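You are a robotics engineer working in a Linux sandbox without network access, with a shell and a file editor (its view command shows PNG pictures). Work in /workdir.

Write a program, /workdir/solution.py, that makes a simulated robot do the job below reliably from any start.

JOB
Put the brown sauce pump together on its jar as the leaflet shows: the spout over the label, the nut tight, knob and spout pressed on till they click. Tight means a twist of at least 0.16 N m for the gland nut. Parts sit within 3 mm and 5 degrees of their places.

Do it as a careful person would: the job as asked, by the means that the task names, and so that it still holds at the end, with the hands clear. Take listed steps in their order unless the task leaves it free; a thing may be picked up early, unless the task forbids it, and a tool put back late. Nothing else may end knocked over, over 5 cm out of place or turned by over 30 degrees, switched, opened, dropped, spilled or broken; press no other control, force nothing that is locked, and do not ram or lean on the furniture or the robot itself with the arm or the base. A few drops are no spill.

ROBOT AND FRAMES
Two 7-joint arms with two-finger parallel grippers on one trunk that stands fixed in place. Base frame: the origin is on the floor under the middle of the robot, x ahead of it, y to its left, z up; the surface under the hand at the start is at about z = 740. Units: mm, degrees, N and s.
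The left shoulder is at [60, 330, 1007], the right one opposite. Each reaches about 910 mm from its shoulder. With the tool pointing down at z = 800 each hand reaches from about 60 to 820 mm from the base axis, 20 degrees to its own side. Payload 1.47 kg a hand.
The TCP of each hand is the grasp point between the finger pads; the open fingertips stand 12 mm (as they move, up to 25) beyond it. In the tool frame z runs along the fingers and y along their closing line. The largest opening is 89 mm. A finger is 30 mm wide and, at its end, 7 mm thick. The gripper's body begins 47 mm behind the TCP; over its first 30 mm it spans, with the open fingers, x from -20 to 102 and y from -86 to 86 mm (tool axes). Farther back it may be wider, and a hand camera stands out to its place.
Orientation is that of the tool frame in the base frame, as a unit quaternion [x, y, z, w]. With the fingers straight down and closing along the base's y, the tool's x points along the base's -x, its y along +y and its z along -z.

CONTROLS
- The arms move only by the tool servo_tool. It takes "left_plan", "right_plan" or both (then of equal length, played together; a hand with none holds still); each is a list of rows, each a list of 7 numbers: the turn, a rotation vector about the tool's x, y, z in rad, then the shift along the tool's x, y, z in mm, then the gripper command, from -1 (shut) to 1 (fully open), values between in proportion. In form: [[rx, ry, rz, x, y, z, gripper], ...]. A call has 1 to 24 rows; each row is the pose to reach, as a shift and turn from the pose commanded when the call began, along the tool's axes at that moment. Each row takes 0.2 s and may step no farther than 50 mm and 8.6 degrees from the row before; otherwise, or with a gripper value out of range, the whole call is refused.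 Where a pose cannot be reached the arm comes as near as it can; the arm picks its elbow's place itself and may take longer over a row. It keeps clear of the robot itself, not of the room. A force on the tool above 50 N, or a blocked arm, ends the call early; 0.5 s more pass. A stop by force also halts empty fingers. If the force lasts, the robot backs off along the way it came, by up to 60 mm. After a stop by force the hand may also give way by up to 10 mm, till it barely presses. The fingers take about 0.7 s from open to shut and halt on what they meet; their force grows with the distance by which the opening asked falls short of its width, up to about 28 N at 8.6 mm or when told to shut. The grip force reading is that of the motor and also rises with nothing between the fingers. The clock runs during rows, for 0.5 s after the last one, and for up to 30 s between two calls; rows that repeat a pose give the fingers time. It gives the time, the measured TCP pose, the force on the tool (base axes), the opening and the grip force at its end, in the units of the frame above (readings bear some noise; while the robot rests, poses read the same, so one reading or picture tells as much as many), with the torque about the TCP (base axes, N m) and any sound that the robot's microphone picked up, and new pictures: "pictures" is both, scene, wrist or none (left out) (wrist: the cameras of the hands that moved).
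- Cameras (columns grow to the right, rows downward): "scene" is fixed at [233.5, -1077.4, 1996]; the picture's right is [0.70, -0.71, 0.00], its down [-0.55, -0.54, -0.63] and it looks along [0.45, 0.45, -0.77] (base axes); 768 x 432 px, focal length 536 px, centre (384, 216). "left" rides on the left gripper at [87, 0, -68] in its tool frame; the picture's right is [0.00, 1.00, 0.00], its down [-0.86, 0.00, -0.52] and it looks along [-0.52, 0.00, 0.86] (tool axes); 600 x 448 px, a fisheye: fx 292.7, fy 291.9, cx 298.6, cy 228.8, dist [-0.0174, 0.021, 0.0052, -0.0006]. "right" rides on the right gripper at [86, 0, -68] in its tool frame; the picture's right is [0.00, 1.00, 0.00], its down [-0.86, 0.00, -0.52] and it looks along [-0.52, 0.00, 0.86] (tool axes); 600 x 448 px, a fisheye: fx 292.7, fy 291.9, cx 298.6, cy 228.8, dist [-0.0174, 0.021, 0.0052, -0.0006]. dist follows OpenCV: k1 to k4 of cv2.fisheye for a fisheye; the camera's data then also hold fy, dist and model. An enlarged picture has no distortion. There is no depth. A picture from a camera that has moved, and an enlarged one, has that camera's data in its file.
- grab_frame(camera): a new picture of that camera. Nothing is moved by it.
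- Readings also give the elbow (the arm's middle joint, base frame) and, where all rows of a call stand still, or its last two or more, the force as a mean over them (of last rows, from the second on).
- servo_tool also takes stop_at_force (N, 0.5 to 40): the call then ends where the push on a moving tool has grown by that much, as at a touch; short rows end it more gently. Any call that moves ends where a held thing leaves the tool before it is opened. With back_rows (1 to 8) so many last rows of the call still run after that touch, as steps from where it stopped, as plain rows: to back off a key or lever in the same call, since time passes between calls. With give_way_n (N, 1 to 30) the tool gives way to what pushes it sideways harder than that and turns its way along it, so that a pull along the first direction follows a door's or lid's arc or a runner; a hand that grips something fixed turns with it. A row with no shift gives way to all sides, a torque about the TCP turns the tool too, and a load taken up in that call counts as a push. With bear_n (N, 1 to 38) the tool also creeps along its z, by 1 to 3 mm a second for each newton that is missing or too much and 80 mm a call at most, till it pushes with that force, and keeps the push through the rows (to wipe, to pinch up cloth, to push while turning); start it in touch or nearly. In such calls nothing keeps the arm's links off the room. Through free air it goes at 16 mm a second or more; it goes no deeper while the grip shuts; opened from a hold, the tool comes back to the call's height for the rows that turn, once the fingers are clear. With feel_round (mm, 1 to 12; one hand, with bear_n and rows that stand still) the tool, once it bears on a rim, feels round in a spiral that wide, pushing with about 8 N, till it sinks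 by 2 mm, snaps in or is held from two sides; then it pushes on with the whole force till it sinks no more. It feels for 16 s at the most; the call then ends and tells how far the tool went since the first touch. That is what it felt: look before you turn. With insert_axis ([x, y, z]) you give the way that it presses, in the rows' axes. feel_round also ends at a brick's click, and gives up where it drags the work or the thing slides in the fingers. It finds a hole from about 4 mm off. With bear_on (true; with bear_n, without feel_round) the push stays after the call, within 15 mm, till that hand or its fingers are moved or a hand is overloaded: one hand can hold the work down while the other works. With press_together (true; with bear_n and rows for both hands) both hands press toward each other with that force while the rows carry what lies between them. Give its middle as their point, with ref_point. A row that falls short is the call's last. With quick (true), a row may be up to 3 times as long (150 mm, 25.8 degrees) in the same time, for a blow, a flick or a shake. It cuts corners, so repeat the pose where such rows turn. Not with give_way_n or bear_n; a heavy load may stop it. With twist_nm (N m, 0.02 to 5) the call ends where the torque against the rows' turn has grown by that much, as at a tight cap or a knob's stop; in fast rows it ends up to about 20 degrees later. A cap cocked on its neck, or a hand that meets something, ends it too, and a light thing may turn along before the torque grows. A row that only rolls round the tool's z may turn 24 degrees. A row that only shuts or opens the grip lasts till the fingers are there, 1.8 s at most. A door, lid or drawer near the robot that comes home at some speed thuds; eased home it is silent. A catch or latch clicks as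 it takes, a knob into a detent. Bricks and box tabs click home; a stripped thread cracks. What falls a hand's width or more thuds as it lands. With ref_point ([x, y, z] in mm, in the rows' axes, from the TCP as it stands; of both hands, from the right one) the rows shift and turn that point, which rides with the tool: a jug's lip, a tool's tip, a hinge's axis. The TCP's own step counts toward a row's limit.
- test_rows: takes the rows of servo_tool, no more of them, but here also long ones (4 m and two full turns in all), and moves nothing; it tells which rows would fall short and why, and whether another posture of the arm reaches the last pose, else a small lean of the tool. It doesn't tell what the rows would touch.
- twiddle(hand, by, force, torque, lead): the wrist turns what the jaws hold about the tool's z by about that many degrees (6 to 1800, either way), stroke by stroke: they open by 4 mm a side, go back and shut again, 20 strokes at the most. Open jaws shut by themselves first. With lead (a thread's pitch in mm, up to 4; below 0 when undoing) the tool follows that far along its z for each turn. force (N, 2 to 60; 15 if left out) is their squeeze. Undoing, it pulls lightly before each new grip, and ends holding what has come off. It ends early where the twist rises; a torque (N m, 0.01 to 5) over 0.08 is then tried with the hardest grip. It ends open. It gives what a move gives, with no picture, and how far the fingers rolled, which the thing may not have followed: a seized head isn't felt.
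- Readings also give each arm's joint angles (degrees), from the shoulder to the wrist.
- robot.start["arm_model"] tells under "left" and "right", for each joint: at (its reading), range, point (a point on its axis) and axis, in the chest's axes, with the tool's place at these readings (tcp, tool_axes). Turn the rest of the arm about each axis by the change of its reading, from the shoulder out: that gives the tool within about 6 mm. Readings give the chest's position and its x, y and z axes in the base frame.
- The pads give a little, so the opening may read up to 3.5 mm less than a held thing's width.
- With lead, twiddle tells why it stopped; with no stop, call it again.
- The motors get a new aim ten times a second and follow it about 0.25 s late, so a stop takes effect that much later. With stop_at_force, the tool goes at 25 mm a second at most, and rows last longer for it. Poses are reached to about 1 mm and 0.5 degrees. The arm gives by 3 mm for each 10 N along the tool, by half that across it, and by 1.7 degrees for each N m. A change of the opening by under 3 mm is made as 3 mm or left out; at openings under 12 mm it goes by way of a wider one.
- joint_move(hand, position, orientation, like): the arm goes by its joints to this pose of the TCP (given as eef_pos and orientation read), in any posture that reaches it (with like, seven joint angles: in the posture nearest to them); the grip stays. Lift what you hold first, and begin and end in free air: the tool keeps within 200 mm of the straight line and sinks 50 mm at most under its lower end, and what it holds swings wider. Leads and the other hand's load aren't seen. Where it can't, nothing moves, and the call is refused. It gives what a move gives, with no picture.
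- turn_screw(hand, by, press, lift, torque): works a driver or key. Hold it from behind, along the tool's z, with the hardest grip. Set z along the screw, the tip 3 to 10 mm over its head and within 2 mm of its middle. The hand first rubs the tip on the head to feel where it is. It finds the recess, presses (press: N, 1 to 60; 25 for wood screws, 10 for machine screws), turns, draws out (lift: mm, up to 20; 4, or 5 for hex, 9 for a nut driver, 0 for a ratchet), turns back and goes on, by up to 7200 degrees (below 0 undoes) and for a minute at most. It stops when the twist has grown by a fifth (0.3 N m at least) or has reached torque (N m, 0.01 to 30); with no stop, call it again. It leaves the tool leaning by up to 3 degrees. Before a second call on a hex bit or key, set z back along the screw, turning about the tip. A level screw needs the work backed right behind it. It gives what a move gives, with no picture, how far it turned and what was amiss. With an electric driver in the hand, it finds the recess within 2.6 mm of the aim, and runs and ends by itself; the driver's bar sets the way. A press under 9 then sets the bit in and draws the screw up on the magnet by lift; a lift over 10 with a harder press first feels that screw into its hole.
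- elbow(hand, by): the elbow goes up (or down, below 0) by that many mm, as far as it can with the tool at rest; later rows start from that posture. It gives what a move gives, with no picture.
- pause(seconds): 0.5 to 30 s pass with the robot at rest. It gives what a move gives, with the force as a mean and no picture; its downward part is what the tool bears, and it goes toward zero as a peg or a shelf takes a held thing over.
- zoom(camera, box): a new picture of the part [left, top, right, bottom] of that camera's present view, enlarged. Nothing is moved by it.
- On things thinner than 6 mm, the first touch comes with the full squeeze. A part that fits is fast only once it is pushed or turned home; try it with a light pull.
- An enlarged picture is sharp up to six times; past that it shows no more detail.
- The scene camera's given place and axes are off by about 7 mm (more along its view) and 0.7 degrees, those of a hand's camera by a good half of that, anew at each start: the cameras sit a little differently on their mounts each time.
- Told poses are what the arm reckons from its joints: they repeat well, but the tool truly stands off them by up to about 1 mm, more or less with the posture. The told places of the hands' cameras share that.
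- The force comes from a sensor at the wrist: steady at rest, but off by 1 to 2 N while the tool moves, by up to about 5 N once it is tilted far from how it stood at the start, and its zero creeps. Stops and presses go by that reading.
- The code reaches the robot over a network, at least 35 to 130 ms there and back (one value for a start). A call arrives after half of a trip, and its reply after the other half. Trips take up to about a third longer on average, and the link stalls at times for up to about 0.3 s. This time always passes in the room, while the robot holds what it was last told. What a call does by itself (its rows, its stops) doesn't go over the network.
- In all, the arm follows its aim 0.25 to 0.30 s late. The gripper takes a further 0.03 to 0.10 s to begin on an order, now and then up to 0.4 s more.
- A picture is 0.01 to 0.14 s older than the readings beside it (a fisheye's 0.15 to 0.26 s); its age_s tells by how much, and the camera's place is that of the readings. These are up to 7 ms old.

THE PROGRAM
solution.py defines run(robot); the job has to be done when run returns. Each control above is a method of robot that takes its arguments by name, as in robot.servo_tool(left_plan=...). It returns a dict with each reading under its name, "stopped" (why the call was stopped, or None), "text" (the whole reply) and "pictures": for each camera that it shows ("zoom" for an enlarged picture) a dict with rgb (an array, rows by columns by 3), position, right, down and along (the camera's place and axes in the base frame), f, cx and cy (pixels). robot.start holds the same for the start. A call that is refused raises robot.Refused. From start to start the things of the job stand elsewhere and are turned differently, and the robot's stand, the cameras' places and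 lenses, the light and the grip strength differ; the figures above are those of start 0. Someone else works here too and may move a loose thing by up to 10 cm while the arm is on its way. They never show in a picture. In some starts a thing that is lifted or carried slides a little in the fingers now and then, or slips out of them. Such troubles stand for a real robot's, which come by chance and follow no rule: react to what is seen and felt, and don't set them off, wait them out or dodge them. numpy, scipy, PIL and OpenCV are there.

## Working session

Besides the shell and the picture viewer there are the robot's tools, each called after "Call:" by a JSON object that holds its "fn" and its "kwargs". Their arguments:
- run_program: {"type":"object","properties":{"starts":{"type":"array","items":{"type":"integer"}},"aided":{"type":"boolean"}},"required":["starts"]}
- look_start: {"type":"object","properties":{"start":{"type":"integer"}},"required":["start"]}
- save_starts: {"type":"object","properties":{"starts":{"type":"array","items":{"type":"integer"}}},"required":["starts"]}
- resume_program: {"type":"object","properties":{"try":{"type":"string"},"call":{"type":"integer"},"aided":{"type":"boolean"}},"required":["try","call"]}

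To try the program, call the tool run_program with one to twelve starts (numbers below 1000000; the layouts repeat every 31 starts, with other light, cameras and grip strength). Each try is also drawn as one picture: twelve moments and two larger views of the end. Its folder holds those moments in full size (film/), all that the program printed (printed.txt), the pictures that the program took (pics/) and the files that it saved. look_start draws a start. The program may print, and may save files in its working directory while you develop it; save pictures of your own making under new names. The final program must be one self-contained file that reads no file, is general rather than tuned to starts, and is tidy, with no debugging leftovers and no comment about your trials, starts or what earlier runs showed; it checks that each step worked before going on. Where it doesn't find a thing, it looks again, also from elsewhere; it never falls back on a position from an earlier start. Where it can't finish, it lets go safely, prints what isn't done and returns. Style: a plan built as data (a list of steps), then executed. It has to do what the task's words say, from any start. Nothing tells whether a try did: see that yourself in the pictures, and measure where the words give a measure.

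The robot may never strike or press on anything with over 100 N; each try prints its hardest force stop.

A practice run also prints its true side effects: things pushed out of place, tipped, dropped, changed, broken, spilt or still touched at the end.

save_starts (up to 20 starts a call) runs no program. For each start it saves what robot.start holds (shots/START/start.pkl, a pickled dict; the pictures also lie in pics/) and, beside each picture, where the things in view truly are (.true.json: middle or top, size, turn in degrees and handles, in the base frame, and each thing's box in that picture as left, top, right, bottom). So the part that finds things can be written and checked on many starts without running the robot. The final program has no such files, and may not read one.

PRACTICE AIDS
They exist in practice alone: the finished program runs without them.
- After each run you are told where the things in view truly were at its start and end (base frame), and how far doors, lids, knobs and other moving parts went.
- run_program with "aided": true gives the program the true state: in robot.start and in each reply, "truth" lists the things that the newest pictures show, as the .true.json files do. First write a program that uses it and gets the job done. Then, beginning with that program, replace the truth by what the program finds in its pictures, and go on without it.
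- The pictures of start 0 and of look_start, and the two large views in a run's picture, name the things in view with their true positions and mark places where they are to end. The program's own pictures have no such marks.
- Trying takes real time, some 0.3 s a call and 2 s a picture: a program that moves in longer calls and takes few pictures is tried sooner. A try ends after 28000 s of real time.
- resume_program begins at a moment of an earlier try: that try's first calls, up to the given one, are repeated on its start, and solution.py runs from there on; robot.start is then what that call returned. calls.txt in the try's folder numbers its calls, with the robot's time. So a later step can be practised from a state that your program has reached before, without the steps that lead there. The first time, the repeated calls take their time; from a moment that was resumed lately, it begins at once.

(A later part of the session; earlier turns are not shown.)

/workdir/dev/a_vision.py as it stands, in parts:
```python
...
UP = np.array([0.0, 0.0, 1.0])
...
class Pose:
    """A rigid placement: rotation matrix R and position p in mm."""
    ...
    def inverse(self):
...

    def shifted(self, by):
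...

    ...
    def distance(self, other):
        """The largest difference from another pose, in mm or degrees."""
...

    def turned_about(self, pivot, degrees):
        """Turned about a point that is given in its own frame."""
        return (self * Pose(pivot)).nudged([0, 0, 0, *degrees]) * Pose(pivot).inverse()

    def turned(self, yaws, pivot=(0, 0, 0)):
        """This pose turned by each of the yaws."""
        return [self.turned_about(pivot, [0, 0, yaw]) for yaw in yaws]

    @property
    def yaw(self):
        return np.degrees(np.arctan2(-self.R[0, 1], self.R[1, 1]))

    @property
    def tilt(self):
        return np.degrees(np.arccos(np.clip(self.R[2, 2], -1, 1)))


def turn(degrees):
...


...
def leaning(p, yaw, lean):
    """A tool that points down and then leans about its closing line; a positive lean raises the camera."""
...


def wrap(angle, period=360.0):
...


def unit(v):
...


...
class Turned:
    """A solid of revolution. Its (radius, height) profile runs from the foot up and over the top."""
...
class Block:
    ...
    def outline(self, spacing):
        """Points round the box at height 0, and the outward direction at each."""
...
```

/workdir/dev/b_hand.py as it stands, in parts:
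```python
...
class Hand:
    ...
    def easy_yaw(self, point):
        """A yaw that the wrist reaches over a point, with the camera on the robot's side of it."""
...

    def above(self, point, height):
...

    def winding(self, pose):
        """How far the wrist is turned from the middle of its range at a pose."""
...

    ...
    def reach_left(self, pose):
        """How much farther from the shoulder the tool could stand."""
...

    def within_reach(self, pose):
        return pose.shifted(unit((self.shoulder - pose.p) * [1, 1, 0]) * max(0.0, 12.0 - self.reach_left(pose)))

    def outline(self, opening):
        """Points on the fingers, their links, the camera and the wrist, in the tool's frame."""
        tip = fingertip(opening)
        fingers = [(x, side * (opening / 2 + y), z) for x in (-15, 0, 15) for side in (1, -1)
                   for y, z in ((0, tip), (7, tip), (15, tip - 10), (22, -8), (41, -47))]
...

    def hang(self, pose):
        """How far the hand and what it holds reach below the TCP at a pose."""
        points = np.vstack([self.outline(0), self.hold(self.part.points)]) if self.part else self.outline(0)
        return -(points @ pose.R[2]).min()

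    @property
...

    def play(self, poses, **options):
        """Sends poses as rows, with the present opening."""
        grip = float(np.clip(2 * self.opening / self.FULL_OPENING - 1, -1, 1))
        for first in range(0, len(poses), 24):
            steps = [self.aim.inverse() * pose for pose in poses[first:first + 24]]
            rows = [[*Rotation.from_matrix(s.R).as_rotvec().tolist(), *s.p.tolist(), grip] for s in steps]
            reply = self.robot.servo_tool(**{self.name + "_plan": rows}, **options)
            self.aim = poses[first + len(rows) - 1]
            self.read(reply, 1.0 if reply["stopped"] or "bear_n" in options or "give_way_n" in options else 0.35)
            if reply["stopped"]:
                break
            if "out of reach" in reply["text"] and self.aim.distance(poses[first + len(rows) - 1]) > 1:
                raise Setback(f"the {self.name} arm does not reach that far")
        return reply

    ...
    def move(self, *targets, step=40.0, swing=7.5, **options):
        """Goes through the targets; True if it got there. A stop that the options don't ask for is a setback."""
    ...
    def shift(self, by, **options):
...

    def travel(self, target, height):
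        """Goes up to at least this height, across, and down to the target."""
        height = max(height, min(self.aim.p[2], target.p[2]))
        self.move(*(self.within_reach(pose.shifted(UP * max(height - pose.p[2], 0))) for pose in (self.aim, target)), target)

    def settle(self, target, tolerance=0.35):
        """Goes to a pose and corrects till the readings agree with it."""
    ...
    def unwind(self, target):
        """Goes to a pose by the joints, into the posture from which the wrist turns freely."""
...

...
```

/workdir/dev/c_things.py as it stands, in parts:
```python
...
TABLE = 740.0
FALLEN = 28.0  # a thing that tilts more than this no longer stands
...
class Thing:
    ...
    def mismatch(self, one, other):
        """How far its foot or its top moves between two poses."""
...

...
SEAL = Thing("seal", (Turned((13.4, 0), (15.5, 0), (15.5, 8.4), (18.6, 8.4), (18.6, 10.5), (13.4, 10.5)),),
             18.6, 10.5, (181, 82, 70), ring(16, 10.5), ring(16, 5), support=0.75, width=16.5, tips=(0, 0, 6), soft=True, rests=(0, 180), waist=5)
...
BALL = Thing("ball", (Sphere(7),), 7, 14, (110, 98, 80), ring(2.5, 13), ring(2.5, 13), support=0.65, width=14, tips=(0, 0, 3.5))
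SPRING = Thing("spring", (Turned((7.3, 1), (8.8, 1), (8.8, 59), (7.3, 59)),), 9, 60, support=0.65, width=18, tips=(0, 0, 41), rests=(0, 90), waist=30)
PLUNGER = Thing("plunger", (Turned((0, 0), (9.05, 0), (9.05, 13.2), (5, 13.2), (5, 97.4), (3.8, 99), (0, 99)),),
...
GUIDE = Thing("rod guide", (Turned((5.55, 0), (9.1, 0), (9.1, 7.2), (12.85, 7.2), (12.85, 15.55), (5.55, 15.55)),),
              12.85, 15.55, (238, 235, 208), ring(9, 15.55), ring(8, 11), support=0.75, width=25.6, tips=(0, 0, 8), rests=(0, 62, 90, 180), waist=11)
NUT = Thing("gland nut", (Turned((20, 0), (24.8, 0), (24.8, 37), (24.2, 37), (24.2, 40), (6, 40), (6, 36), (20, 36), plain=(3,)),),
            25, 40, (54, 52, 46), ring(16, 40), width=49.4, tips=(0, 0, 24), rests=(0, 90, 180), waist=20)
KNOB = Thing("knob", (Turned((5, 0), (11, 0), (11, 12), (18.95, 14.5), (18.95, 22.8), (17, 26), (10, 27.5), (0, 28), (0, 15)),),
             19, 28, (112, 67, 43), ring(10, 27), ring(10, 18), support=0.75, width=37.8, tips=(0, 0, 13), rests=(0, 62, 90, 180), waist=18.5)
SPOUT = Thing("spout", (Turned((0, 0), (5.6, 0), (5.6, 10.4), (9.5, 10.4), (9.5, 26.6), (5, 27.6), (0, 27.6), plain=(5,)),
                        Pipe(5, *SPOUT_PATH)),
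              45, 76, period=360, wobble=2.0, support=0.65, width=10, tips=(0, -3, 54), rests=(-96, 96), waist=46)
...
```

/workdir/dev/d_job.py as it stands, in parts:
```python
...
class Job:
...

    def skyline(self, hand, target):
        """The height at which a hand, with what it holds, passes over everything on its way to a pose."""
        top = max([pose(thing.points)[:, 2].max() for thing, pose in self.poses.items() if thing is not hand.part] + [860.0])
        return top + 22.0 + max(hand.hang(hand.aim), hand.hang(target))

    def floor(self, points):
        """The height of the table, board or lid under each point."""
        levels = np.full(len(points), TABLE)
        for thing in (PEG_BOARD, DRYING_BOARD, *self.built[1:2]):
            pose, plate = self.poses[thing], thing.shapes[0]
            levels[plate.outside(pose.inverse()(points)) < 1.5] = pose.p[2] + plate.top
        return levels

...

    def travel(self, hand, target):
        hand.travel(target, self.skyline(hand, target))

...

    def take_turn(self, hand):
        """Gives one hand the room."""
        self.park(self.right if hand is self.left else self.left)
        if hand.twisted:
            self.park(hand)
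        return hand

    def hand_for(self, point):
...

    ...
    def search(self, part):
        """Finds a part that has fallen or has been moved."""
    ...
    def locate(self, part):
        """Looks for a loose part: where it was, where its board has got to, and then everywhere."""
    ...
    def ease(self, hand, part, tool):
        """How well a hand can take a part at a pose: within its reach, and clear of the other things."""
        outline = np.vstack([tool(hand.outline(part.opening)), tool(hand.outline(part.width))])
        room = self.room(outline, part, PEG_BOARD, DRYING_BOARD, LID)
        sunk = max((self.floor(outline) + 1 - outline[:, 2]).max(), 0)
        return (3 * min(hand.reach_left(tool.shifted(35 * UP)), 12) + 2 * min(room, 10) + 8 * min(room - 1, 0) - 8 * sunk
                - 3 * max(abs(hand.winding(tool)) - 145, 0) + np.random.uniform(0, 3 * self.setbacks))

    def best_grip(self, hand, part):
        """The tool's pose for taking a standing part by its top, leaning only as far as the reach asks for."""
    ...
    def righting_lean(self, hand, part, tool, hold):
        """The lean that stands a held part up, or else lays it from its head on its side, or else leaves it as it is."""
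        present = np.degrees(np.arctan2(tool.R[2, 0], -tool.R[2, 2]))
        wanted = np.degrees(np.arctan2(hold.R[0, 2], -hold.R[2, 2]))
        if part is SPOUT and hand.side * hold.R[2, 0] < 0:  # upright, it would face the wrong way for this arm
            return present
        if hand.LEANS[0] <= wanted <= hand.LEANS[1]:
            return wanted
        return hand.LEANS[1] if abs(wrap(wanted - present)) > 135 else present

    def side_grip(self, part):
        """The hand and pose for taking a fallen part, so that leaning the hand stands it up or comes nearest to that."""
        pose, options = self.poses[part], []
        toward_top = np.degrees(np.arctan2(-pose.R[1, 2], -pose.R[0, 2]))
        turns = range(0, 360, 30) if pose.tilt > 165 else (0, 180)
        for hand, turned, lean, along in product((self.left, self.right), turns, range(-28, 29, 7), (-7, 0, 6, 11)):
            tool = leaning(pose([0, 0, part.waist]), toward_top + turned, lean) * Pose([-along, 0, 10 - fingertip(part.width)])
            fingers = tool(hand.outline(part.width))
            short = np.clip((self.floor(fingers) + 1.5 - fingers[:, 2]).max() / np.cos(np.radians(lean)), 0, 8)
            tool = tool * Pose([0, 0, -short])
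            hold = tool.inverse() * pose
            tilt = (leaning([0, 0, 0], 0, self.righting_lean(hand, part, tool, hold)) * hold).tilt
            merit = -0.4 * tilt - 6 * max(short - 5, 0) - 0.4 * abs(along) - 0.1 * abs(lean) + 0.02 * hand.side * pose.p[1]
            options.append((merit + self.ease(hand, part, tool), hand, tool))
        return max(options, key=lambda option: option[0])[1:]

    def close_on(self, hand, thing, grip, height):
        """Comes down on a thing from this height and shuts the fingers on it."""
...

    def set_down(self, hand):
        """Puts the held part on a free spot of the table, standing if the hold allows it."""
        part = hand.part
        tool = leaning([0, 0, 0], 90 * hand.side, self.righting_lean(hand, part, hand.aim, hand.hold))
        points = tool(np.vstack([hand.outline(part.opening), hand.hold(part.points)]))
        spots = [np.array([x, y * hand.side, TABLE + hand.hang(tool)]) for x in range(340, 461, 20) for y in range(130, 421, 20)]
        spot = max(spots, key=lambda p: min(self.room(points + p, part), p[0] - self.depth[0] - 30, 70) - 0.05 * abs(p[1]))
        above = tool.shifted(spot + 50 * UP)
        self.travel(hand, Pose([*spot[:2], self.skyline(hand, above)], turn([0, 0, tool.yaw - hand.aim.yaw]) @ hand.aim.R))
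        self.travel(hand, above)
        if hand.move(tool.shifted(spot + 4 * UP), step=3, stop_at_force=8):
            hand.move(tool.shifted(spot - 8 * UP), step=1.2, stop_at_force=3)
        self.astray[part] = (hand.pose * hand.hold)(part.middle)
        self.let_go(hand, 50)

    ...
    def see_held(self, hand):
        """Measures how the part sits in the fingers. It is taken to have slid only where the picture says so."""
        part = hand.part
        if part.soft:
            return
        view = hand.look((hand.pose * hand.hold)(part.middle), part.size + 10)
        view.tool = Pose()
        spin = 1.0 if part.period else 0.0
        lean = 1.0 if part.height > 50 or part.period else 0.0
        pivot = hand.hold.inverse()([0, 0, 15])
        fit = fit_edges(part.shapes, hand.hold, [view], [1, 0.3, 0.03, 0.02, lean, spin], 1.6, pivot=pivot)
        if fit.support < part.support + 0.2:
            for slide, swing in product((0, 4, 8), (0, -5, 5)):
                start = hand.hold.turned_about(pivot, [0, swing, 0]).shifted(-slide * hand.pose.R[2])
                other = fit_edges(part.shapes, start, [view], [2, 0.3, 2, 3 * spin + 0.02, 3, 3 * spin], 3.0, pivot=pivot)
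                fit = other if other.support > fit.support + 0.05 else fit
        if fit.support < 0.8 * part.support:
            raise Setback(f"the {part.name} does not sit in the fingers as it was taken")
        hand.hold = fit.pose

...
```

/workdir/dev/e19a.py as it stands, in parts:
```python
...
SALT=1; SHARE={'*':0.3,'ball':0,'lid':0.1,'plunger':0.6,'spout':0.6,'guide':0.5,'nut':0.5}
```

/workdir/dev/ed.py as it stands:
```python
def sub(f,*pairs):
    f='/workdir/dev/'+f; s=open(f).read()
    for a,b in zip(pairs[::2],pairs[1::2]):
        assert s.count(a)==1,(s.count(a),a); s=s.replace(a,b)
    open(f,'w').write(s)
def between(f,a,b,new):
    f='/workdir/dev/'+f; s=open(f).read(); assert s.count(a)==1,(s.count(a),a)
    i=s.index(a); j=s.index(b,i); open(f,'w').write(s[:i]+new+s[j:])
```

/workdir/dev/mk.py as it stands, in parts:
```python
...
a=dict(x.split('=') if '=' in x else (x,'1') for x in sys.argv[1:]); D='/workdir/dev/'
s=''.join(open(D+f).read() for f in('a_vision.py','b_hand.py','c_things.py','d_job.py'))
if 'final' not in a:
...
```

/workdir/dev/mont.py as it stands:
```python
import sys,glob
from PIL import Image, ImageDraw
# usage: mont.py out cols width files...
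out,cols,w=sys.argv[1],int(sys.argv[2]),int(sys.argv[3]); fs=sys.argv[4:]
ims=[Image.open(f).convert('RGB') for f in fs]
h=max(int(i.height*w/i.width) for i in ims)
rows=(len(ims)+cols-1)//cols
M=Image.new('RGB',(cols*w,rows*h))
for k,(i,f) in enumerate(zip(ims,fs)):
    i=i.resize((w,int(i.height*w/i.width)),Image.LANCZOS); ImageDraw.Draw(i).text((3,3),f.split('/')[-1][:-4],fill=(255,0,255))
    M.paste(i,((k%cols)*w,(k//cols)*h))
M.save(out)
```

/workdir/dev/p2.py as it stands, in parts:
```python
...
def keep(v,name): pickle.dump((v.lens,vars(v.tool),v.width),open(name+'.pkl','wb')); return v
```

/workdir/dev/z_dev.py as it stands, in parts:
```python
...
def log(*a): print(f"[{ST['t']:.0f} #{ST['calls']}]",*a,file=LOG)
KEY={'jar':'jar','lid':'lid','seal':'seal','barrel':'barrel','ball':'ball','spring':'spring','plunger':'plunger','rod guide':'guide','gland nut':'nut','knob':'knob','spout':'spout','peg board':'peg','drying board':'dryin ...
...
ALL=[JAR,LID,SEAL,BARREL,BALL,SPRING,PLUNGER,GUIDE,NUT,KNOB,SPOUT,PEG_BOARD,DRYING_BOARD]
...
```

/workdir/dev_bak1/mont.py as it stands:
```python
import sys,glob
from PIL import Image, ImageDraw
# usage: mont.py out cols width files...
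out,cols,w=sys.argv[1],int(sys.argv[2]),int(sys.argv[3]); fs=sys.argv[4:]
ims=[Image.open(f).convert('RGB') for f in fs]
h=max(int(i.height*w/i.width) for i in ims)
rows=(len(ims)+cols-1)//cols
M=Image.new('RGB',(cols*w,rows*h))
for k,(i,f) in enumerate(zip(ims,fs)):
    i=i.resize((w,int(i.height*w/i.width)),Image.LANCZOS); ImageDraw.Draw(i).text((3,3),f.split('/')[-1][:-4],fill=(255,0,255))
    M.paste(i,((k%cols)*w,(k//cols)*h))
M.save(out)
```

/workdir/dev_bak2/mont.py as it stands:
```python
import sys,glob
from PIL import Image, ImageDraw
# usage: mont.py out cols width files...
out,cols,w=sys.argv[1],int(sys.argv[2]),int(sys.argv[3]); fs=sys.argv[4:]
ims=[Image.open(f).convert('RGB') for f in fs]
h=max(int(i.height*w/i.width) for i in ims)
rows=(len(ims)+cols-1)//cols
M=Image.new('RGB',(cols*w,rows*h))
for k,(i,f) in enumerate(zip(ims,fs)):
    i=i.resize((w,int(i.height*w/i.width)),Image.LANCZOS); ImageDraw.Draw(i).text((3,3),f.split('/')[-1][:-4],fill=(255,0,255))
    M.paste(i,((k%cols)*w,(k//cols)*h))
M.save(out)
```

```bash
cd /workdir; awk '/== put the seal/{f++} f==2' runs/035_start43/log.txt | tail -8 | cut -c1-220; for s in 66 67 17; do echo "## $s"; awk '/== put the spring/{f=1} /== stand the pl/{f=0} f' runs/035_start$s/log.txt | grep -v "touch\|open_to\|recognise lid" | cut -c1-200; done;  python3 dev/mont.py /tmp/m.jpg 4 400 runs/035_start66/v0*spring_see_held.jpg runs/035_start67/v0*spring_see_held.jpg runs/035_start17/v0*spring_see_held.jpg
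```

```text
[298 #185]    sweep seal 20 0.0s [] TRUE [440.0, 55.0] z[838.0, 849.0] yaw -150.0 tilt 180
[298 #185]    examine v22 seal at [439.  55. 845.] -> OK [440.1  54.7 843.1] tilt 178 sup 0.90 n 1003 TRUE [440.0, 55.0, 843.0] tilt 180 3s
[298 #185]    side_grip left yaw 195 hold [-0.   0.  22.8] lean -28 -> 75
[319 #193]    open_to 0 -> w 14.5 sq 27.8 p [452.4  58.2 865.8] F [1.5 1.2 6.5]
[319 #193]    close_on left seal w 14.5 yaw 195 lean 28 reach 158 err [1.8 0.7 2.3] F [1.5 1.2 6.5] J [ 21.  24.   6. 102.  16.  76.  34.]
[325 #195]      . servo_tool {} p [339.8, 209.8, 911.2] F [0.0, 0.0, -0.2] Tz -0.02 w 0.0 | stopped in row 3 (left hand): the held thing left the tool; the commanded pose is now the measured one ['heard: thud']
[325 #195] !! SETBACK the seal has slipped out of the fingers
[325 #196]   WORLD seal [440.0, 55.0] z[838.0, 849.0] yaw -150.0 tilt 180 -> [161.0, 146.0] z[570.0, 620.0] yaw -18.0 tilt 59
## 66
[321 #241] == put the spring in the barrel
[328 #245]    v30 recognise spring sup 0.78 n 159 p [ 624.5 -275.1  760. ] yaw -87.0 d [-0.   0.1  0. ] [0. 0. 0.] TRUE [625.0, -275.0] z[760.0, 820.0] yaw -88.0 tilt 0
[328 #245]    v30 recognise spring sup 0.67 n 159 p [ 621.2 -273.6  760. ] yaw -87.0 d [ 0.6 -0.4  0. ] [0. 0. 0.] TRUE [625.0, -275.0] z[760.0, 820.0] yaw -88.0 tilt 0
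[334 #249]    close_on right spring w 17.9 yaw -20 lean 0 reach 150 err [ 0.5  0.7 -0.3] F [0.7 0.1 0. ] J [  24.   29.  -20.  104.   13.   49. -163.]
[348 #255]    v31 see_held spring sup 0.74 n 136 p [-0.3 -0.3 66.2] yaw 67.0 d [-0.8  0.5  0. ] [ 0.  -0.7 -0. ] TRUE [418.0, 35.0] z[919.0, 979.0] yaw -88.0 tilt 0
[348 #255]    v31 see_held spring sup 0.81 n 130 p [-1.8  0.  67.6] yaw 67.0 d [-2.3  0.8  1.4] [-0.  -0.7  0. ] TRUE [418.0, 35.0] z[919.0, 979.0] yaw -88.0 tilt 0
[348 #255]    v31 see_held spring sup 0.82 n 136 p [-2.2 -0.3 66.3] yaw 66.9 d [1.8 0.4 0.2] [-0.   1.4  0. ] TRUE [418.0, 35.0] z[919.0, 979.0] yaw -88.0 tilt 0
[348 #255]    v31 see_held spring sup 0.81 n 130 p [-1.8  0.  67.6] yaw 67.0 d [-6.8  0.8  1.6] [-0.  -5.7  0. ] TRUE [418.0, 35.0] z[919.0, 979.0] yaw -88.0 tilt 0
[348 #255]    v31 see_held spring sup 0.65 n 139 p [-4.  -0.3 70.4] yaw 66.9 d [-4.5  0.5  0.2] [-0.  -4.2 -0. ] TRUE [418.0, 35.0] z[919.0, 979.0] yaw -88.0 tilt 0
[348 #255]    v31 see_held spring sup 0.65 n 139 p [-3.9 -0.3 70.3] yaw 66.9 d [0.1 0.5 0.2] [-0.   0.7  0. ] TRUE [418.0, 35.0] z[919.0, 979.0] yaw -88.0 tilt 0
[348 #255]    v31 see_held spring sup 0.63 n 140 p [ 5.4 -0.1 71.2] yaw 66.8 d [0.4 0.7 1.3] [-0.   1.9  0. ] TRUE [418.0, 35.0] z[919.0, 979.0] yaw -88.0 tilt 0
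[348 #255]    v31 see_held spring sup 0.70 n 140 p [-3.1 -0.4 71. ] yaw 66.9 d [-3.7  0.4 -3.2] [ 0.  -5.6 -0. ] TRUE [418.0, 35.0] z[919.0, 979.0] yaw -88.0 tilt 0
[348 #255]    v31 see_held spring sup 0.74 n 138 p [-4.8 -0.3 71.4] yaw 66.8 d [-0.9  0.5 -2.6] [ 0.  -1.6  0. ] TRUE [418.0, 35.0] z[919.0, 979.0] yaw -88.0 tilt 0
[348 #255]    v31 see_held spring sup 0.56 n 149 p [ 3.  -0.1 76.2] yaw 66.9 d [-2.   0.7  2.2] [-0.  -1.2 -0. ] TRUE [418.0, 35.0] z[919.0, 979.0] yaw -88.0 tilt 0
[351 #259]    v33 see_host barrel sup 0.93 n 231 p [417.2  35.6 758.7] yaw -90.5 d [0.3 0.  0. ] [0. 0. 0.] TRUE [418.0, 36.0] z[758.0, 873.0] yaw 0.0 tilt 0
[524 #439] !! SETBACK the spring does not go in
[524 #440]   WORLD spring [625.0, -275.0] z[760.0, 820.0] yaw -88.0 tilt 0 -> [417.0, 35.0] z[878.0, 938.0] yaw -89.0 tilt 1
[528 #442] == put the spring in the barrel
[531 #445]    v34 see_held spring sup 0.80 n 131 p [-1.9  0.2 67.6] yaw 67.0 d [-0.   0.2  0. ] [-0.   0.1  0. ] TRUE [416.0, 36.0] z[920.0, 980.0] yaw -89.0 tilt 1
[531 #445]    v34 see_held spring sup 0.82 n 130 p [-2.3  0.3 68.5] yaw 67.0 d [-0.5  0.3  0.8] [-0.   0.5  0. ] TRUE [416.0, 36.0] z[920.0, 980.0] yaw -89.0 tilt 1
[531 #445]    v34 see_held spring sup 0.74 n 137 p [-5.   0.1 67.5] yaw 66.9 d [1.4 0.1 0.2] [ 0.   1.2 -0. ] TRUE [416.0, 36.0] z[920.0, 980.0] yaw -89.0 tilt 1
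[531 #445]    v34 see_held spring sup 0.82 n 130 p [-2.3  0.3 68.5] yaw 67.0 d [-5.1  0.2  0.9] [-0.  -4.4  0. ] TRUE [416.0, 36.0] z[920.0, 980.0] yaw -89.0 tilt 1
[531 #445]    v34 see_held spring sup 0.66 n 134 p [-5.3 -0.  73. ] yaw 66.9 d [-3.4 -0.   1.3] [ 0.  -1.9  0. ] TRUE [416.0, 36.0] z[920.0, 980.0] yaw -89.0 tilt 1
[531 #445]    v34 see_held spring sup 0.64 n 135 p [-5.  -0.3 71.2] yaw 66.9 d [ 1.4 -0.3 -0.1] [0.  1.7 0. ] TRUE [416.0, 36.0] z[920.0, 980.0] yaw -89.0 tilt 1
[531 #445]    v34 see_held spring sup 0.67 n 135 p [ 2.6  0.1 72.2] yaw 66.9 d [-0.2  0.   0.6] [-0.   0.8  0. ] TRUE [416.0, 36.0] z[920.0, 980.0] yaw -89.0 tilt 1
[531 #445]    v34 see_held spring sup 0.66 n 143 p [-6.4  0.  74.4] yaw 66.9 d [-4.5 -0.  -1.2] [ 0. -5. -0.] TRUE [416.0, 36.0] z[920.0, 980.0] yaw -89.0 tilt 1
[531 #445]    v34 see_held spring sup 0.64 n 143 p [-6.4 -0.  74.4] yaw 66.9 d [ 0.1 -0.1 -0.9] [ 0. -0. -0.] TRUE [416.0, 36.0] z[920.0, 980.0] yaw -89.0 tilt 1
[531 #445]    v34 see_held spring sup 0.60 n 143 p [ 0.6 -0.  75.9] yaw 67.0 d [-2.1 -0.1  0.4] [-0.  -2.8 -0. ] TRUE [416.0, 36.0] z[920.0, 980.0] yaw -89.0 tilt 1
[534 #449]    v36 see_host barrel sup 0.91 n 233 p [417.5  35.4 758.9] yaw -90.5 d [-0.2 -0.1  0. ] [0. 0. 0.] TRUE [418.0, 35.0] z[758.0, 873.0] yaw -1.0 tilt 0
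[671 #592]    enter probe [ 1.2 -1.2  0. ] mouth [417.5  35.4 873.9] foot [419.2  33.9 867.3] F [ 0.8 -0.1 -0.4]
[674 #593]    let_go foot [419.5  34.6 836.2] F [ 0.8  0.  -0.2]
[679 #598]    v37 lies_in_barrel barrel sup 0.87 n 168 p [417.4  35.7 758.9] yaw -90.5 d [-0.   0.3  0. ] [0. 0. 0.] TRUE [418.0, 35.0] z[758.0, 873.0] yaw -1.0 tilt 0
[679 #598]    lies_in_barrel spring True [2, 3, 133, 34]
[679 #599]   WORLD spring [417.0, 35.0] z[878.0, 938.0] yaw -89.0 tilt 1 -> [418.0, 35.0] z[764.0, 824.0] yaw -101.0 tilt 0
## 67
[326 #228] == put the spring in the barrel
[334 #232]    v30 recognise spring sup 0.80 n 158 p [ 676.4 -328.5  760. ] yaw -84.0 d [0.4 0.2 0. ] [0. 0. 0.] TRUE [677.0, -328.0] z[760.0, 820.0] yaw -84.0 tilt 0
[334 #232]    v30 recognise spring sup 0.56 n 158 p [ 672.3 -326.5  760. ] yaw -84.0 d [0.3 0.2 0. ] [0. 0. 0.] TRUE [677.0, -328.0] z[760.0, 820.0] yaw -84.0 tilt 0
[343 #241]    close_on right spring w 18.3 yaw -25 lean 0 reach 101 err [ 0.2 -0.3 -0.9] F [-0.3 -0.4 -0.2] J [  28.   43.  -38.   88.   29.   59. -172.]
[359 #247]    v31 see_held spring sup 0.79 n 158 p [-0.5 -0.2 65.6] yaw 59.4 d [-0.7 -0.4  0. ] [ 0.  -0.9 -0. ] TRUE [419.0, 35.0] z[917.0, 977.0] yaw -79.0 tilt 0
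[359 #247]    v31 see_held spring sup 0.84 n 145 p [-1.4 -0.3 67.1] yaw 59.4 d [-1.6 -0.4  1.5] [ 0.  -0.4 -0. ] TRUE [419.0, 35.0] z[917.0, 977.0] yaw -79.0 tilt 0
[359 #247]    v31 see_held spring sup 0.87 n 158 p [-2.8 -0.2 66.7] yaw 59.4 d [ 1.4 -0.4  1.3] [0. 2. 0.] TRUE [419.0, 35.0] z[917.0, 977.0] yaw -79.0 tilt 0
[359 #247]    v31 see_held spring sup 0.90 n 145 p [-1.2 -0.3 67. ] yaw 59.4 d [-5.9 -0.4  1.6] [ 0.  -5.3 -0. ] TRUE [419.0, 35.0] z[917.0, 977.0] yaw -79.0 tilt 0
[359 #247]    v31 see_held spring sup 0.85 n 154 p [-2.7 -0.3 68.7] yaw 59.4 d [-2.9 -0.5 -0.9] [ 0.  -2.4 -0. ] TRUE [419.0, 35.0] z[917.0, 977.0] yaw -79.0 tilt 0
[359 #247]    v31 see_held spring sup 0.79 n 151 p [-3.9 -0.4 70.2] yaw 59.4 d [ 0.3 -0.6  0.8] [0.  1.6 0. ] TRUE [419.0, 35.0] z[917.0, 977.0] yaw -79.0 tilt 0
[359 #247]    v31 see_held spring sup 0.66 n 151 p [ 5.2 -0.1 70.8] yaw 59.2 d [ 0.5 -0.2  1.4] [-0.   1.3  0. ] TRUE [419.0, 35.0] z[917.0, 977.0] yaw -79.0 tilt 0
[359 #247]    v31 see_held spring sup 0.66 n 158 p [ 2.9 -0.  74.4] yaw 59.4 d [ 2.6 -0.2  0.8] [-0.   2.3  0. ] TRUE [419.0, 35.0] z[917.0, 977.0] yaw -79.0 tilt 0
[359 #247]    v31 see_held spring sup 0.76 n 140 p [-4.7 -0.4 71.6] yaw 59.3 d [-0.6 -0.6 -1.9] [ 0.  -1.1 -0. ] TRUE [419.0, 35.0] z[917.0, 977.0] yaw -79.0 tilt 0
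[359 #247]    v31 see_held spring sup 0.62 n 158 p [ 4.  -0.  72.3] yaw 59.3 d [-0.7 -0.2 -1.1] [ 0.  -1.3  0. ] TRUE [419.0, 35.0] z[917.0, 977.0] yaw -79.0 tilt 0
[362 #251]    v33 see_host barrel sup 0.95 n 230 p [417.9  35.8 759. ] yaw -89.6 d [0.1 0.1 0. ] [0. 0. 0.] TRUE [419.0, 36.0] z[758.0, 873.0] yaw -51.0 tilt 0
[430 #323]    enter probe [ 1.1 -0.4  0. ] mouth [417.9  35.8 874. ] foot [419.5  35.7 867. ] F [-0.4 -0.2 -0.1]
[433 #324]    let_go foot [419.6  36.3 836.1] F [-0.3 -0.5  0.1]
[437 #329]    v34 lies_in_barrel barrel sup 0.87 n 168 p [418.3  35.9 759. ] yaw -89.6 d [0.4 0.1 0. ] [0. 0. 0.] TRUE [419.0, 36.0] z[758.0, 873.0] yaw -51.0 tilt 0
[437 #329]    lies_in_barrel spring True [1, 2, 51, 35]
[437 #330]   WORLD spring [677.0, -328.0] z[760.0, 820.0] yaw -84.0 tilt 0 -> [418.0, 37.0] z[764.0, 824.0] yaw -87.0 tilt 0
## 17
[375 #264] == put the spring in the barrel
[383 #268]    v34 recognise spring sup 0.78 n 158 p [ 659.5 -177.1  760. ] yaw -90.8 d [-0.  0.  0.] [0. 0. 0.] TRUE [659.0, -178.0] z[760.0, 820.0] yaw -91.0 tilt 0
[383 #268]    v34 recognise spring sup 0.60 n 158 p [ 655.4 -176.   760. ] yaw -90.8 d [-0.1  0.1  0. ] [0. 0. 0.] TRUE [659.0, -178.0] z[760.0, 820.0] yaw -91.0 tilt 0
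[394 #278]    close_on right spring w 17.6 yaw -20 lean 0 reach 99 err [0.1 0.2 0.1] F [-0.1 -0.1 -0.2] J [  24.   38.  -12.   88.    9.   55. -151.]
[406 #283]    v35 see_held spring sup 0.84 n 133 p [-1.1 -0.3 66.6] yaw 70.8 d [-1.2  0.2 -0. ] [ 0.  -0.8  0. ] TRUE [416.0, 35.0] z[918.0, 978.0] yaw -91.0 tilt 0
[406 #283]    v35 see_held spring sup 0.84 n 136 p [-0.5 -0.4 65.1] yaw 70.8 d [-0.6  0.1 -1.5] [-0.  -2.5 -0. ] TRUE [416.0, 35.0] z[918.0, 978.0] yaw -91.0 tilt 0
[406 #283]    v35 see_held spring sup 0.78 n 132 p [-4.6 -0.5 65.8] yaw 70.7 d [-0.2 -0.  -0.6] [ 0.  -0.6 -0. ] TRUE [416.0, 35.0] z[918.0, 978.0] yaw -91.0 tilt 0
[406 #283]    v35 see_held spring sup 0.83 n 133 p [-0.9 -0.4 66.3] yaw 70.8 d [-5.5  0.1 -0.1] [ 0.  -5.9 -0. ] TRUE [416.0, 35.0] z[918.0, 978.0] yaw -91.0 tilt 0
[406 #283]    v35 see_held spring sup 0.67 n 135 p [-4.4 -0.6 71.9] yaw 70.8 d [-4.5 -0.1  1.3] [ 0.  -2.1 -0. ] TRUE [416.0, 35.0] z[918.0, 978.0] yaw -91.0 tilt 0
[406 #283]    v35 see_held spring sup 0.69 n 136 p [-3.3 -0.5 69.7] yaw 70.8 d [ 1.1 -0.  -0.7] [0.  1.1 0. ] TRUE [416.0, 35.0] z[918.0, 978.0] yaw -91.0 tilt 0
[406 #283]    v35 see_held spring sup 0.64 n 136 p [ 3.7 -0.3 70.8] yaw 70.7 d [-0.9  0.2  0.4] [ 0.   0.2 -0. ] TRUE [416.0, 35.0] z[918.0, 978.0] yaw -91.0 tilt 0
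[406 #283]    v35 see_held spring sup 0.57 n 141 p [ 1.1 -0.3 75. ] yaw 70.8 d [1.  0.2 0.4] [-0.   1.2 -0. ] TRUE [416.0, 35.0] z[918.0, 978.0] yaw -91.0 tilt 0
[406 #283]    v35 see_held spring sup 0.62 n 138 p [-6.  -0.6 74. ] yaw 70.7 d [-1.6 -0.1 -0.4] [ 0.  -1.4 -0. ] TRUE [416.0, 35.0] z[918.0, 978.0] yaw -91.0 tilt 0
[406 #283]    v35 see_held spring sup 0.56 n 142 p [ 0.9 -0.3 75.6] yaw 70.8 d [-3.8  0.2  1.2] [ 0.  -3.4  0. ] TRUE [416.0, 35.0] z[918.0, 978.0] yaw -91.0 tilt 0
[409 #287]    v37 see_host barrel sup 0.97 n 233 p [417.   36.8 759.1] yaw -90.5 d [0. 0. 0.] [0. 0. 0.] TRUE [416.0, 36.0] z[758.0, 873.0] yaw 107.0 tilt 0
[482 #364]    enter probe [ 1.1 -0.4  0. ] mouth [417.   36.8 874.1] foot [418.2  36.6 866.7] F [ 0.1 -0.1 -0.5]
[485 #365]    let_go foot [418.7  36.7 836.5] F [-0.1 -0.2 -0.4]
[490 #370]    v38 lies_in_barrel barrel sup 0.87 n 168 p [417.4  37.4 759.1] yaw -90.5 d [0.4 0.6 0. ] [0. 0. 0.] TRUE [417.0, 36.0] z[758.0, 873.0] yaw 107.0 tilt 0
[490 #370]    lies_in_barrel spring True [3, 4, 132, 39]
[490 #371]   WORLD spring [659.0, -178.0] z[760.0, 820.0] yaw -91.0 tilt 0 -> [417.0, 36.0] z[764.0, 824.0] yaw -101.0 tilt 0
```

View /tmp/m.jpg

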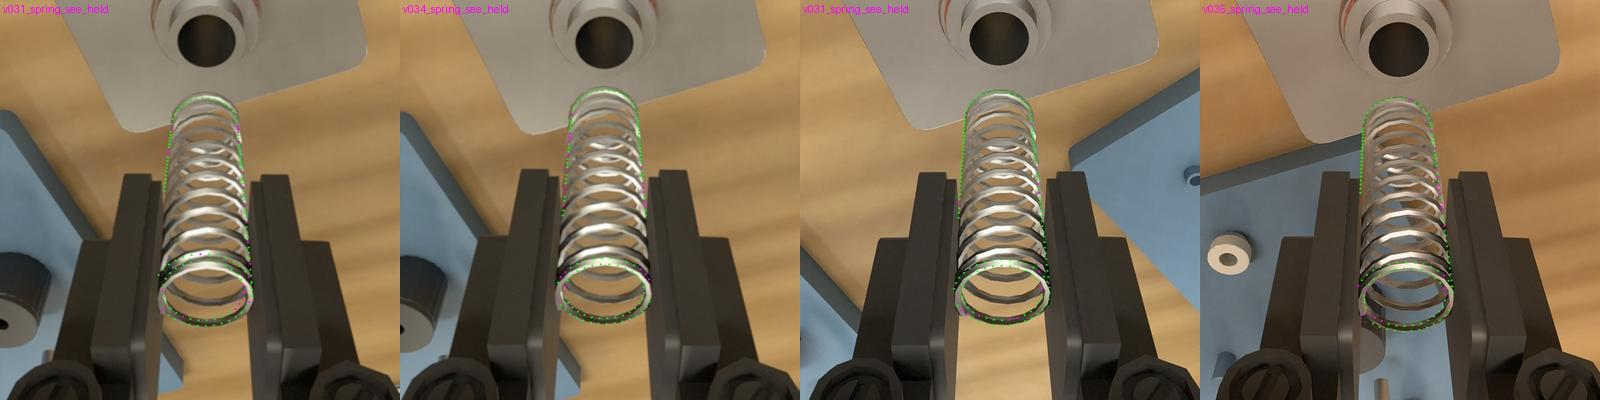

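```bash
cd /workdir; python3 - <<'E'
import glob,re,collections,numpy as np
S=collections.defaultdict(list)
for f in sorted(glob.glob('/workdir/runs/0[23]*/log.txt')):
    run=int(f.split('/')[-2][:3])
    if run<26: continue
    first=None;n=0;best=None
    for l in open(f):
        if '== ' in l: first=None;n=0
        m=re.search(r' see_held (\w+) sup (\S+) n \d+ p \[(.*?)\].* d \[(.*?)\] \[(.*?)\]',l)
        if m:
            r=(m[1],float(m[2]),np.array(m[3].split(),float),np.array(m[4].split(),float),np.array(m[5].split(),float))
            if not first: first=best=r
            elif r[1]>best[1]+0.05: best=r
        if '. touch' in l: n+=1
        m=re.search(r'enter probe \[(.*?)\]',l)
        if m and first:
            S[first[0]].append((run,first[1],first[3][0],first[3][1],first[4][1],n,np.array(m[1].split(),float),best is not first,(best[2]-first[2]))); n=0
for k,v in S.items():
    print(k,len(v),'sup %.2f..%.2f'%(np.percentile([x[1] for x in v],10),np.median([x[1] for x in v])),'dx %.2f+-%.2f dy %.2f+-%.2f lean %.2f+-%.2f'%tuple(f([x[i] for x in v]) for i in(2,3,4) for f in(np.mean,np.std)),'touch',collections.Counter(min(x[5],9) for x in v).most_common(),'switched',sum(x[7] for x in v))
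for k in ('spring','knob'):
  print(k,' | '.join(f"r{x[0]} s{x[1]} dx{x[2]} l{x[4]} n{x[5]} p{x[6][:2]}"+(f" SW{x[8].round(1)}" if x[7] else '') for x in S[k] if x[5]>0 or x[7]))
E
```

```text
lid 53 sup 0.39..0.80 dx 0.08+-0.66 dy -0.08+-0.29 lean -0.55+-0.99 touch [(0, 46), (1, 4), (2, 2), (4, 1)] switched 22
barrel 42 sup 0.79..0.88 dx 0.20+-0.37 dy -0.00+-0.23 lean 0.05+-0.19 touch [(0, 31), (1, 9), (3, 2)] switched 1
ball 37 sup 0.62..0.89 dx -0.52+-0.84 dy 0.04+-0.20 lean 0.00+-0.00 touch [(0, 37)] switched 7
spring 37 sup 0.79..0.83 dx -0.65+-0.56 dy 0.01+-0.22 lean -0.67+-0.48 touch [(0, 16), (2, 10), (1, 4), (8, 3), (9, 2), (3, 2)] switched 4
plunger 37 sup 0.73..0.85 dx 0.71+-0.60 dy 0.14+-0.30 lean 0.38+-0.44 touch [(0, 35), (2, 1), (1, 1)] switched 4
guide 74 sup 0.92..0.96 dx -0.44+-0.75 dy 0.04+-0.24 lean 0.00+-0.00 touch [(0, 56), (2, 10), (1, 7), (3, 1)] switched 4
nut 36 sup 0.81..0.84 dx 0.13+-0.49 dy 0.08+-0.26 lean 0.00+-0.00 touch [(0, 36)] switched 13
knob 37 sup 0.72..0.84 dx -0.15+-0.51 dy 0.05+-0.35 lean 0.00+-0.00 touch [(0, 31), (2, 3), (8, 2), (3, 1)] switched 23
spout 27 sup 0.82..0.89 dx 0.06+-0.71 dy 0.09+-0.50 lean -0.19+-0.89 touch [(0, 23), (2, 3), (1, 1)] switched 1
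spring r26 s0.81 dx-1.6 l-0.8 n2 p[ 0.6 -0.2] | r26 s0.77 dx-0.8 l-1.0 n2 p[ 0.6 -0.2] | r26 s0.79 dx-0.4 l-0.5 n1 p[-0.6  0.2] SW[-1.   0.2  1.4] | r26 s0.78 dx-0.8 l-0.8 n17 p[ 1.2 -1. ] | r28 s0.8 dx-0.5 l-1.1 n2 p[ 0.6 -0.2] | r28 s0.81 dx-1.1 l-1.5 n0 p[0. 0.] SW[ 0.   0.  -0.9] | r28 s0.86 dx-1.8 l-1.6 n2 p[ 0.6 -0.2] | r28 s0.91 dx-0.3 l-0.3 n2 p[ 0.6 -0.2] | r28 s0.89 dx-0.5 l-0.4 n1 p[-0.6  0.2] | r28 s0.83 dx-0.7 l-0.5 n2 p[ 0.6 -0.2] | r28 s0.67 dx-2.2 l-1.7 n8 p[ 1.1 -0.4] | r28 s0.83 dx-0.4 l-0.5 n2 p[ 0.6 -0.2] | r28 s0.79 dx-0.8 l-0.9 n2 p[ 0.6 -0.2] | r33 s0.86 dx0.0 l-0.5 n1 p[-0.6  0.1] | r34 s0.86 dx-0.6 l-0.4 n3 p[-0.5 -0.4] | r34 s0.88 dx-0.3 l-0.3 n1 p[-0.6  0.2] | r34 s0.82 dx-0.4 l-1.4 n3 p[ 0.4 -0.2] SW[-0.3  0.1  0.4] | r35 s0.84 dx-1.2 l-0.8 n8 p[ 1.1 -0.4] | r35 s0.83 dx-0.3 l-0.5 n2 p[ 0.6 -0.2] | r35 s0.88 dx-2.0 l-1.9 n2 p[ 0.6 -0.2] | r35 s0.8 dx-0.0 l0.1 n17 p[ 1.2 -1.2] | r35 s0.79 dx-0.7 l-0.9 n8 p[ 1.1 -0.4] SW[-2.3  0.   1.1]
knob r26 s0.69 dx0.2 l0.0 n0 p[0. 0.] SW[0.  0.  1.1] | r26 s0.7 dx0.1 l0.0 n0 p[0. 0.] SW[-0.1 -0.1  0.6] | r26 s0.93 dx-0.0 l0.0 n2 p[ 0.6 -0.2] | r26 s0.74 dx-0.1 l0.0 n0 p[0. 0.] SW[-0.1  0.   0.6] | r26 s0.79 dx0.5 l0.0 n0 p[0. 0.] SW[0.1 0.  0.7] | r26 s0.76 dx-0.3 l-0.0 n0 p[0. 0.] SW[-0.2  0.   0.6] | r26 s0.74 dx-0.1 l-0.0 n0 p[0. 0.] SW[ 0.2 -0.   0.1] | r26 s0.84 dx-0.1 l0.0 n0 p[0. 0.] SW[0.1 0.  0.2] | r28 s0.82 dx0.0 l0.0 n0 p[0. 0.] SW[0.1 0.  0.2] | r28 s0.84 dx-0.5 l0.0 n2 p[ 0.6 -0.2] SW[0.4 0.1 0.5] | r28 s0.84 dx0.4 l0.0 n0 p[0. 0.] SW[-0.1 -0.1  0.4] | r28 s0.84 dx-0.1 l0.0 n0 p[0. 0.] SW[0.1 0.  0.2] | r28 s0.88 dx-2.2 l-0.0 n2 p[ 0.6 -0.2] | r28 s0.72 dx-0.2 l-0.0 n0 p[0. 0.] SW[0.1 0.  0.8] | r33 s0.81 dx0.1 l-0.0 n0 p[ 0.1 -0.3] SW[0.1 0.  0.3] | r34 s0.88 dx0.2 l-0.0 n0 p[0. 0.] SW[0.2 0.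  0.2] | r34 s0.94 dx-0.3 l-0.0 n8 p[ 1.1 -0.4] | r34 s0.85 dx-0.0 l-0.0 n0 p[0. 0.] SW[0.  0.  0.6] | r35 s0.83 dx-1.1 l-0.0 n0 p[0. 0.] SW[ 1.3  0.1 -0.9] | r35 s0.82 dx-0.6 l0.0 n3 p[-0.5 -0.4] SW[ 0.8  0.  -0.2] | r35 s0.87 dx-0.6 l-0.0 n0 p[0. 0.] SW[ 0.5  0.1 -0.1] | r35 s0.72 dx-0.5 l-0.0 n0 p[0. 0.] SW[ 0.3 -0.1  0.8] | r35 s0.78 dx0.2 l0.0 n0 p[0. 0.] SW[0.1 0.  0.3] | r35 s0.64 dx0.3 l-0.0 n0 p[0. 0.] SW[-0.2  0.   0.7] | r35 s0.74 dx-1.0 l0.0 n0 p[0. 0.] SW[ 1.3  0.2 -1.1] | r35 s0.86 dx0.6 l-0.0 n0 p[0. 0.] SW[ 0.1 -0.   0.2] | r35 s0.94 dx-0.5 l-0.0 n8 p[ 1.1 -0.4]
```

```bash
cd /workdir/dev; cp -r /workdir/dev /workdir/dev_bak3; python3 - <<'E'
from ed import *
sub('b_hand.py','''    def hang(self, pose):
        """How far the hand and what it holds reach below the TCP at a pose."""
        points = np.vstack([self.outline(0), self.hold(self.part.points)]) if self.part else self.outline(0)
        return -(points @ pose.R[2]).min()
''','''    @property
    def points(self):
        """Points on the hand and on what it holds, in the tool's frame."""
        return np.vstack([self.outline(self.part.width), self.hold(self.part.points)]) if self.part else self.outline(0)

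    def hang(self, pose):
        """How far the hand and what it holds reach below the TCP at a pose."""
        return -(self.points @ pose.R[2]).min()
''',
'''    def travel(self, target, height):
        """Goes up to at least this height, across, and down to the target."""
        height = max(height, min(self.aim.p[2], target.p[2]))
        self.move(*(self.within_reach(pose.shifted(UP * max(height - pose.p[2], 0))) for pose in (self.aim, target)), target)

''','',
'''    def within_reach(self, pose):
        return pose.shifted(unit((self.shoulder - pose.p) * [1, 1, 0]) * max(0.0, 12.0 - self.reach_left(pose)))
''','''    def within_reach(self, pose):
        return pose.shifted(unit((self.shoulder - pose.p) * [1, 1, 0]) * max(0.0, 12.0 - self.reach_left(pose)))

    def raised(self, pose, height):
        """The pose at this height or above, drawn in as far as the reach asks for."""
        return self.within_reach(pose.shifted(UP * max(height - pose.p[2], 0)))
''')
between('d_job.py','    def skyline(self','    def floor(self','''    def others(self, hand):
        """Points all over the known things that a hand does not hold."""
        return np.vstack([pose(thing.points) for thing, pose in self.poses.items() if thing is not hand.part])

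    def skyline(self, hand, *poses):
        """The height at which a hand, with what it holds, passes over everything."""
        return max(self.others(hand)[:, 2].max(), 860.0) + 22.0 + max(hand.hang(pose) for pose in poses)

''')
between('d_job.py','    def travel(self, hand, target)','    def take_turn','''    def low_route(self, hand, target):
        """The way for a held part: rising no sooner and no farther than the things on the way ask for."""
        things, own = self.others(hand), hand.points
        things = things[things[:, 2] > TABLE + 22]
        line, route, height = hand.line(hand.aim, target, 20, 10), [], hand.aim.p[2]
        for here, ahead in zip([hand.aim] + line, line):
            offsets = own @ ahead.R.T
            radii, distances = np.hypot(*offsets[:, :2].T), np.hypot(*(things - here.p)[:, :2].T)
            order = np.argsort(distances)
            tops = np.maximum.accumulate(np.r_[TABLE + 20, things[order, 2]])[np.searchsorted(distances[order], radii + 35)]
            needed = (tops - offsets[:, 2] + 15 + 0.2 * np.minimum(radii, 100)).max()
            if needed > height:
                route += [hand.within_reach(here.shifted(UP * (z - here.p[2]))) for z in (height, needed)]
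                height = needed
        return route + [hand.raised(target, height)]

    def travel(self, hand, target):
        """Goes up, across, and down to the target."""
        if hand.part:
            hand.move(*self.low_route(hand, target), target)
        else:
            height = max(self.skyline(hand, hand.aim, target), min(hand.aim.p[2], target.p[2]))
            hand.move(hand.raised(hand.aim, height), hand.raised(target, height), target)

    def park(self, hand):
        place = hand.above([380, 400 * hand.side], 1050)
        if hand.aim.distance(place) > 10:
            self.travel(hand, place)
        if hand.twisted:
            with suppress(self.robot.Refused):
                hand.unwind(place)

    def partner(self, hand):
        return self.right if hand is self.left else self.left

''')
sub('d_job.py','self.park(self.right if hand is self.left else self.left)','self.park(self.partner(hand))',
'''                - 3 * max(abs(hand.winding(tool)) - 145, 0) + np''','''                - 3 * max(abs(hand.winding(tool)) - 145, 0) - 3 * max(across - 170, 0) + np''',
'''        sunk = max((self.floor(outline) + 1 - outline[:, 2]).max(), 0)
''','''        sunk = max((self.floor(outline) + 1 - outline[:, 2]).max(), 0)
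        across = (-hand.side * tool([[0, 0, 0], [0, 0, -247]])[:, 1]).max()  # toward the other arm
''',
'''        if part is SPOUT and hand.side * hold.R[2, 0] < 0:  # upright, it would face the wrong way for this arm
''','''        if not hand.suits(part, hold):
''',
'''        toward_top = np.degrees(np.arctan2(-pose.R[1, 2], -pose.R[0, 2]))
''','''''','toward_top + turned','pose.heading + turned',
'''                fit = other if other.support > fit.support + 0.05 else fit
''','''                gain = 0.05 + min(0.03 * part.mismatch(other.pose, fit.pose), 0.1)
                fit = other if other.support > fit.support + gain else fit
''')
between('d_job.py','    def set_down(self','        self.astray[part] = (hand.pose * hand.hold)','''    def free_spot(self, hand):
        """The tool's pose for putting the held part on the table: standing if the hold allows it, else handy to take again."""
        part, options = hand.part, []
        lean = self.righting_lean(hand, part, hand.aim, hand.hold)
        if hand.suits(part, hand.hold):
            taker, spots = hand, product(range(340, 461, 30), range(130 * hand.side, 421 * hand.side, 30 * hand.side))
        else:
            taker, spots = self.partner(hand), product(range(500, 621, 30), range(-80, 161, 30))
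        for spot, yaw in product(spots, [90 * hand.side] if lean > 30 else range(0, 360, 30)):
            tool = leaning([*spot, TABLE], yaw, lean)
            tool = tool.shifted(UP * hand.hang(tool))
            pose = tool * hand.hold
            awkward = abs(wrap((pose.heading if pose.tilt > FALLEN else yaw) - taker.easy_yaw(spot)))
            room = min(self.room(tool(hand.points), part), spot[0] - self.depth[0] - 30, 70)
            options.append((room + self.ease(hand, part, tool.shifted(5 * UP)) - 0.2 * awkward - 0.05 * abs(spot[1]), tool))
        return max(options, key=lambda option: option[0])[1]

    def set_down(self, hand):
        part, tool = hand.part, self.free_spot(hand)
        self.travel(hand, Pose(tool.p + 50 * UP, turn([0, 0, tool.yaw - hand.aim.yaw]) @ hand.aim.R))
        self.travel(hand, tool.shifted(50 * UP))
        if hand.move(tool.shifted(4 * UP), step=3, stop_at_force=8):
            hand.move(tool.shifted(-8 * UP), step=1.2, stop_at_force=3)
''')
sub('b_hand.py','''    def play(self, poses''','''    def suits(self, part, hold):
        """Whether a part that is held so could be fitted. Held by its side, the spout faces the right way for one arm only."""
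        return part is not SPOUT or self.side * hold.R[2, 0] > -0.5

    def play(self, poses''')
sub('a_vision.py','''    @property
    def tilt(self):''','''    @property
    def heading(self):
        """The yaw of a tool that points down with its x the way that this pose's z leans."""
        return np.degrees(np.arctan2(-self.R[1, 2], -self.R[0, 2]))

    @property
    def tilt(self):''')
sub('c_things.py','Turned((7.3, 1), (8.8, 1), (8.8, 59), (7.3, 59))','Turned((7.3, 1.8), (8.8, 1.8), (8.8, 59), (7.3, 59))')
open('e21.py','w').write('''
# knock parts over on purpose before they are picked
_pk=Job.pick; FL={}
def _pick(s,part):
    if not FL:
        rng=np.random.default_rng(int(s.robot.start['pictures']['scene']['rgb'].sum())+SALT); FL['x']=0
        for t in ALL[1:11]:
            if rng.uniform()<FLIP.get(KEY[t.name],0): FL[t.name]=rng.uniform()
    if part.name in FL:
        u=FL.pop(part.name); pose=s.locate(part); s.astray[part]=pose.p
        if part in (SEAL,GUIDE,NUT,KNOB):
            s.poses[part]=pose*Pose([0,0,2*part.waist],turn([0,180,0])); keep=s.poses[part]
            fl=s.floor; hand,grip=s.side_grip(part); s.take_turn(hand).opening=part.opening; s.close_on(hand,part,grip,45)
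            hand.shift(30*UP); tool=s.free_spot(hand); hand.hold=hand.hold*(keep.inverse()*pose)
        else:
            hand=s.hand_for(pose.p); hand.opening=part.opening
            s.close_on(hand,part,s.best_grip(hand,part),part.height-part.tips[2]+17); hand.shift(30*UP)
            rl=s.righting_lean; s.righting_lean=lambda *a:75; tool=s.free_spot(hand); del s.righting_lean
        tool.p[2]=TABLE+hand.hang(tool); s.free_spot=lambda h:tool
        try: s.set_down(hand)
        finally: del s.free_spot
        log('!! FLIPPED',part.name)
    return _pk(s,part)
Job.pick=_pick
''')
E
(cat e21.py; echo "SALT=1; FLIP={'seal':1,'guide':0.4,'nut':0.4,'knob':0.5,'barrel':0.5,'plunger':0.2}") > e19a.py; cd ..; python3 dev/mk.py attempts=4 keep=0 tail=e19a.py
```

```text
(no output)
```

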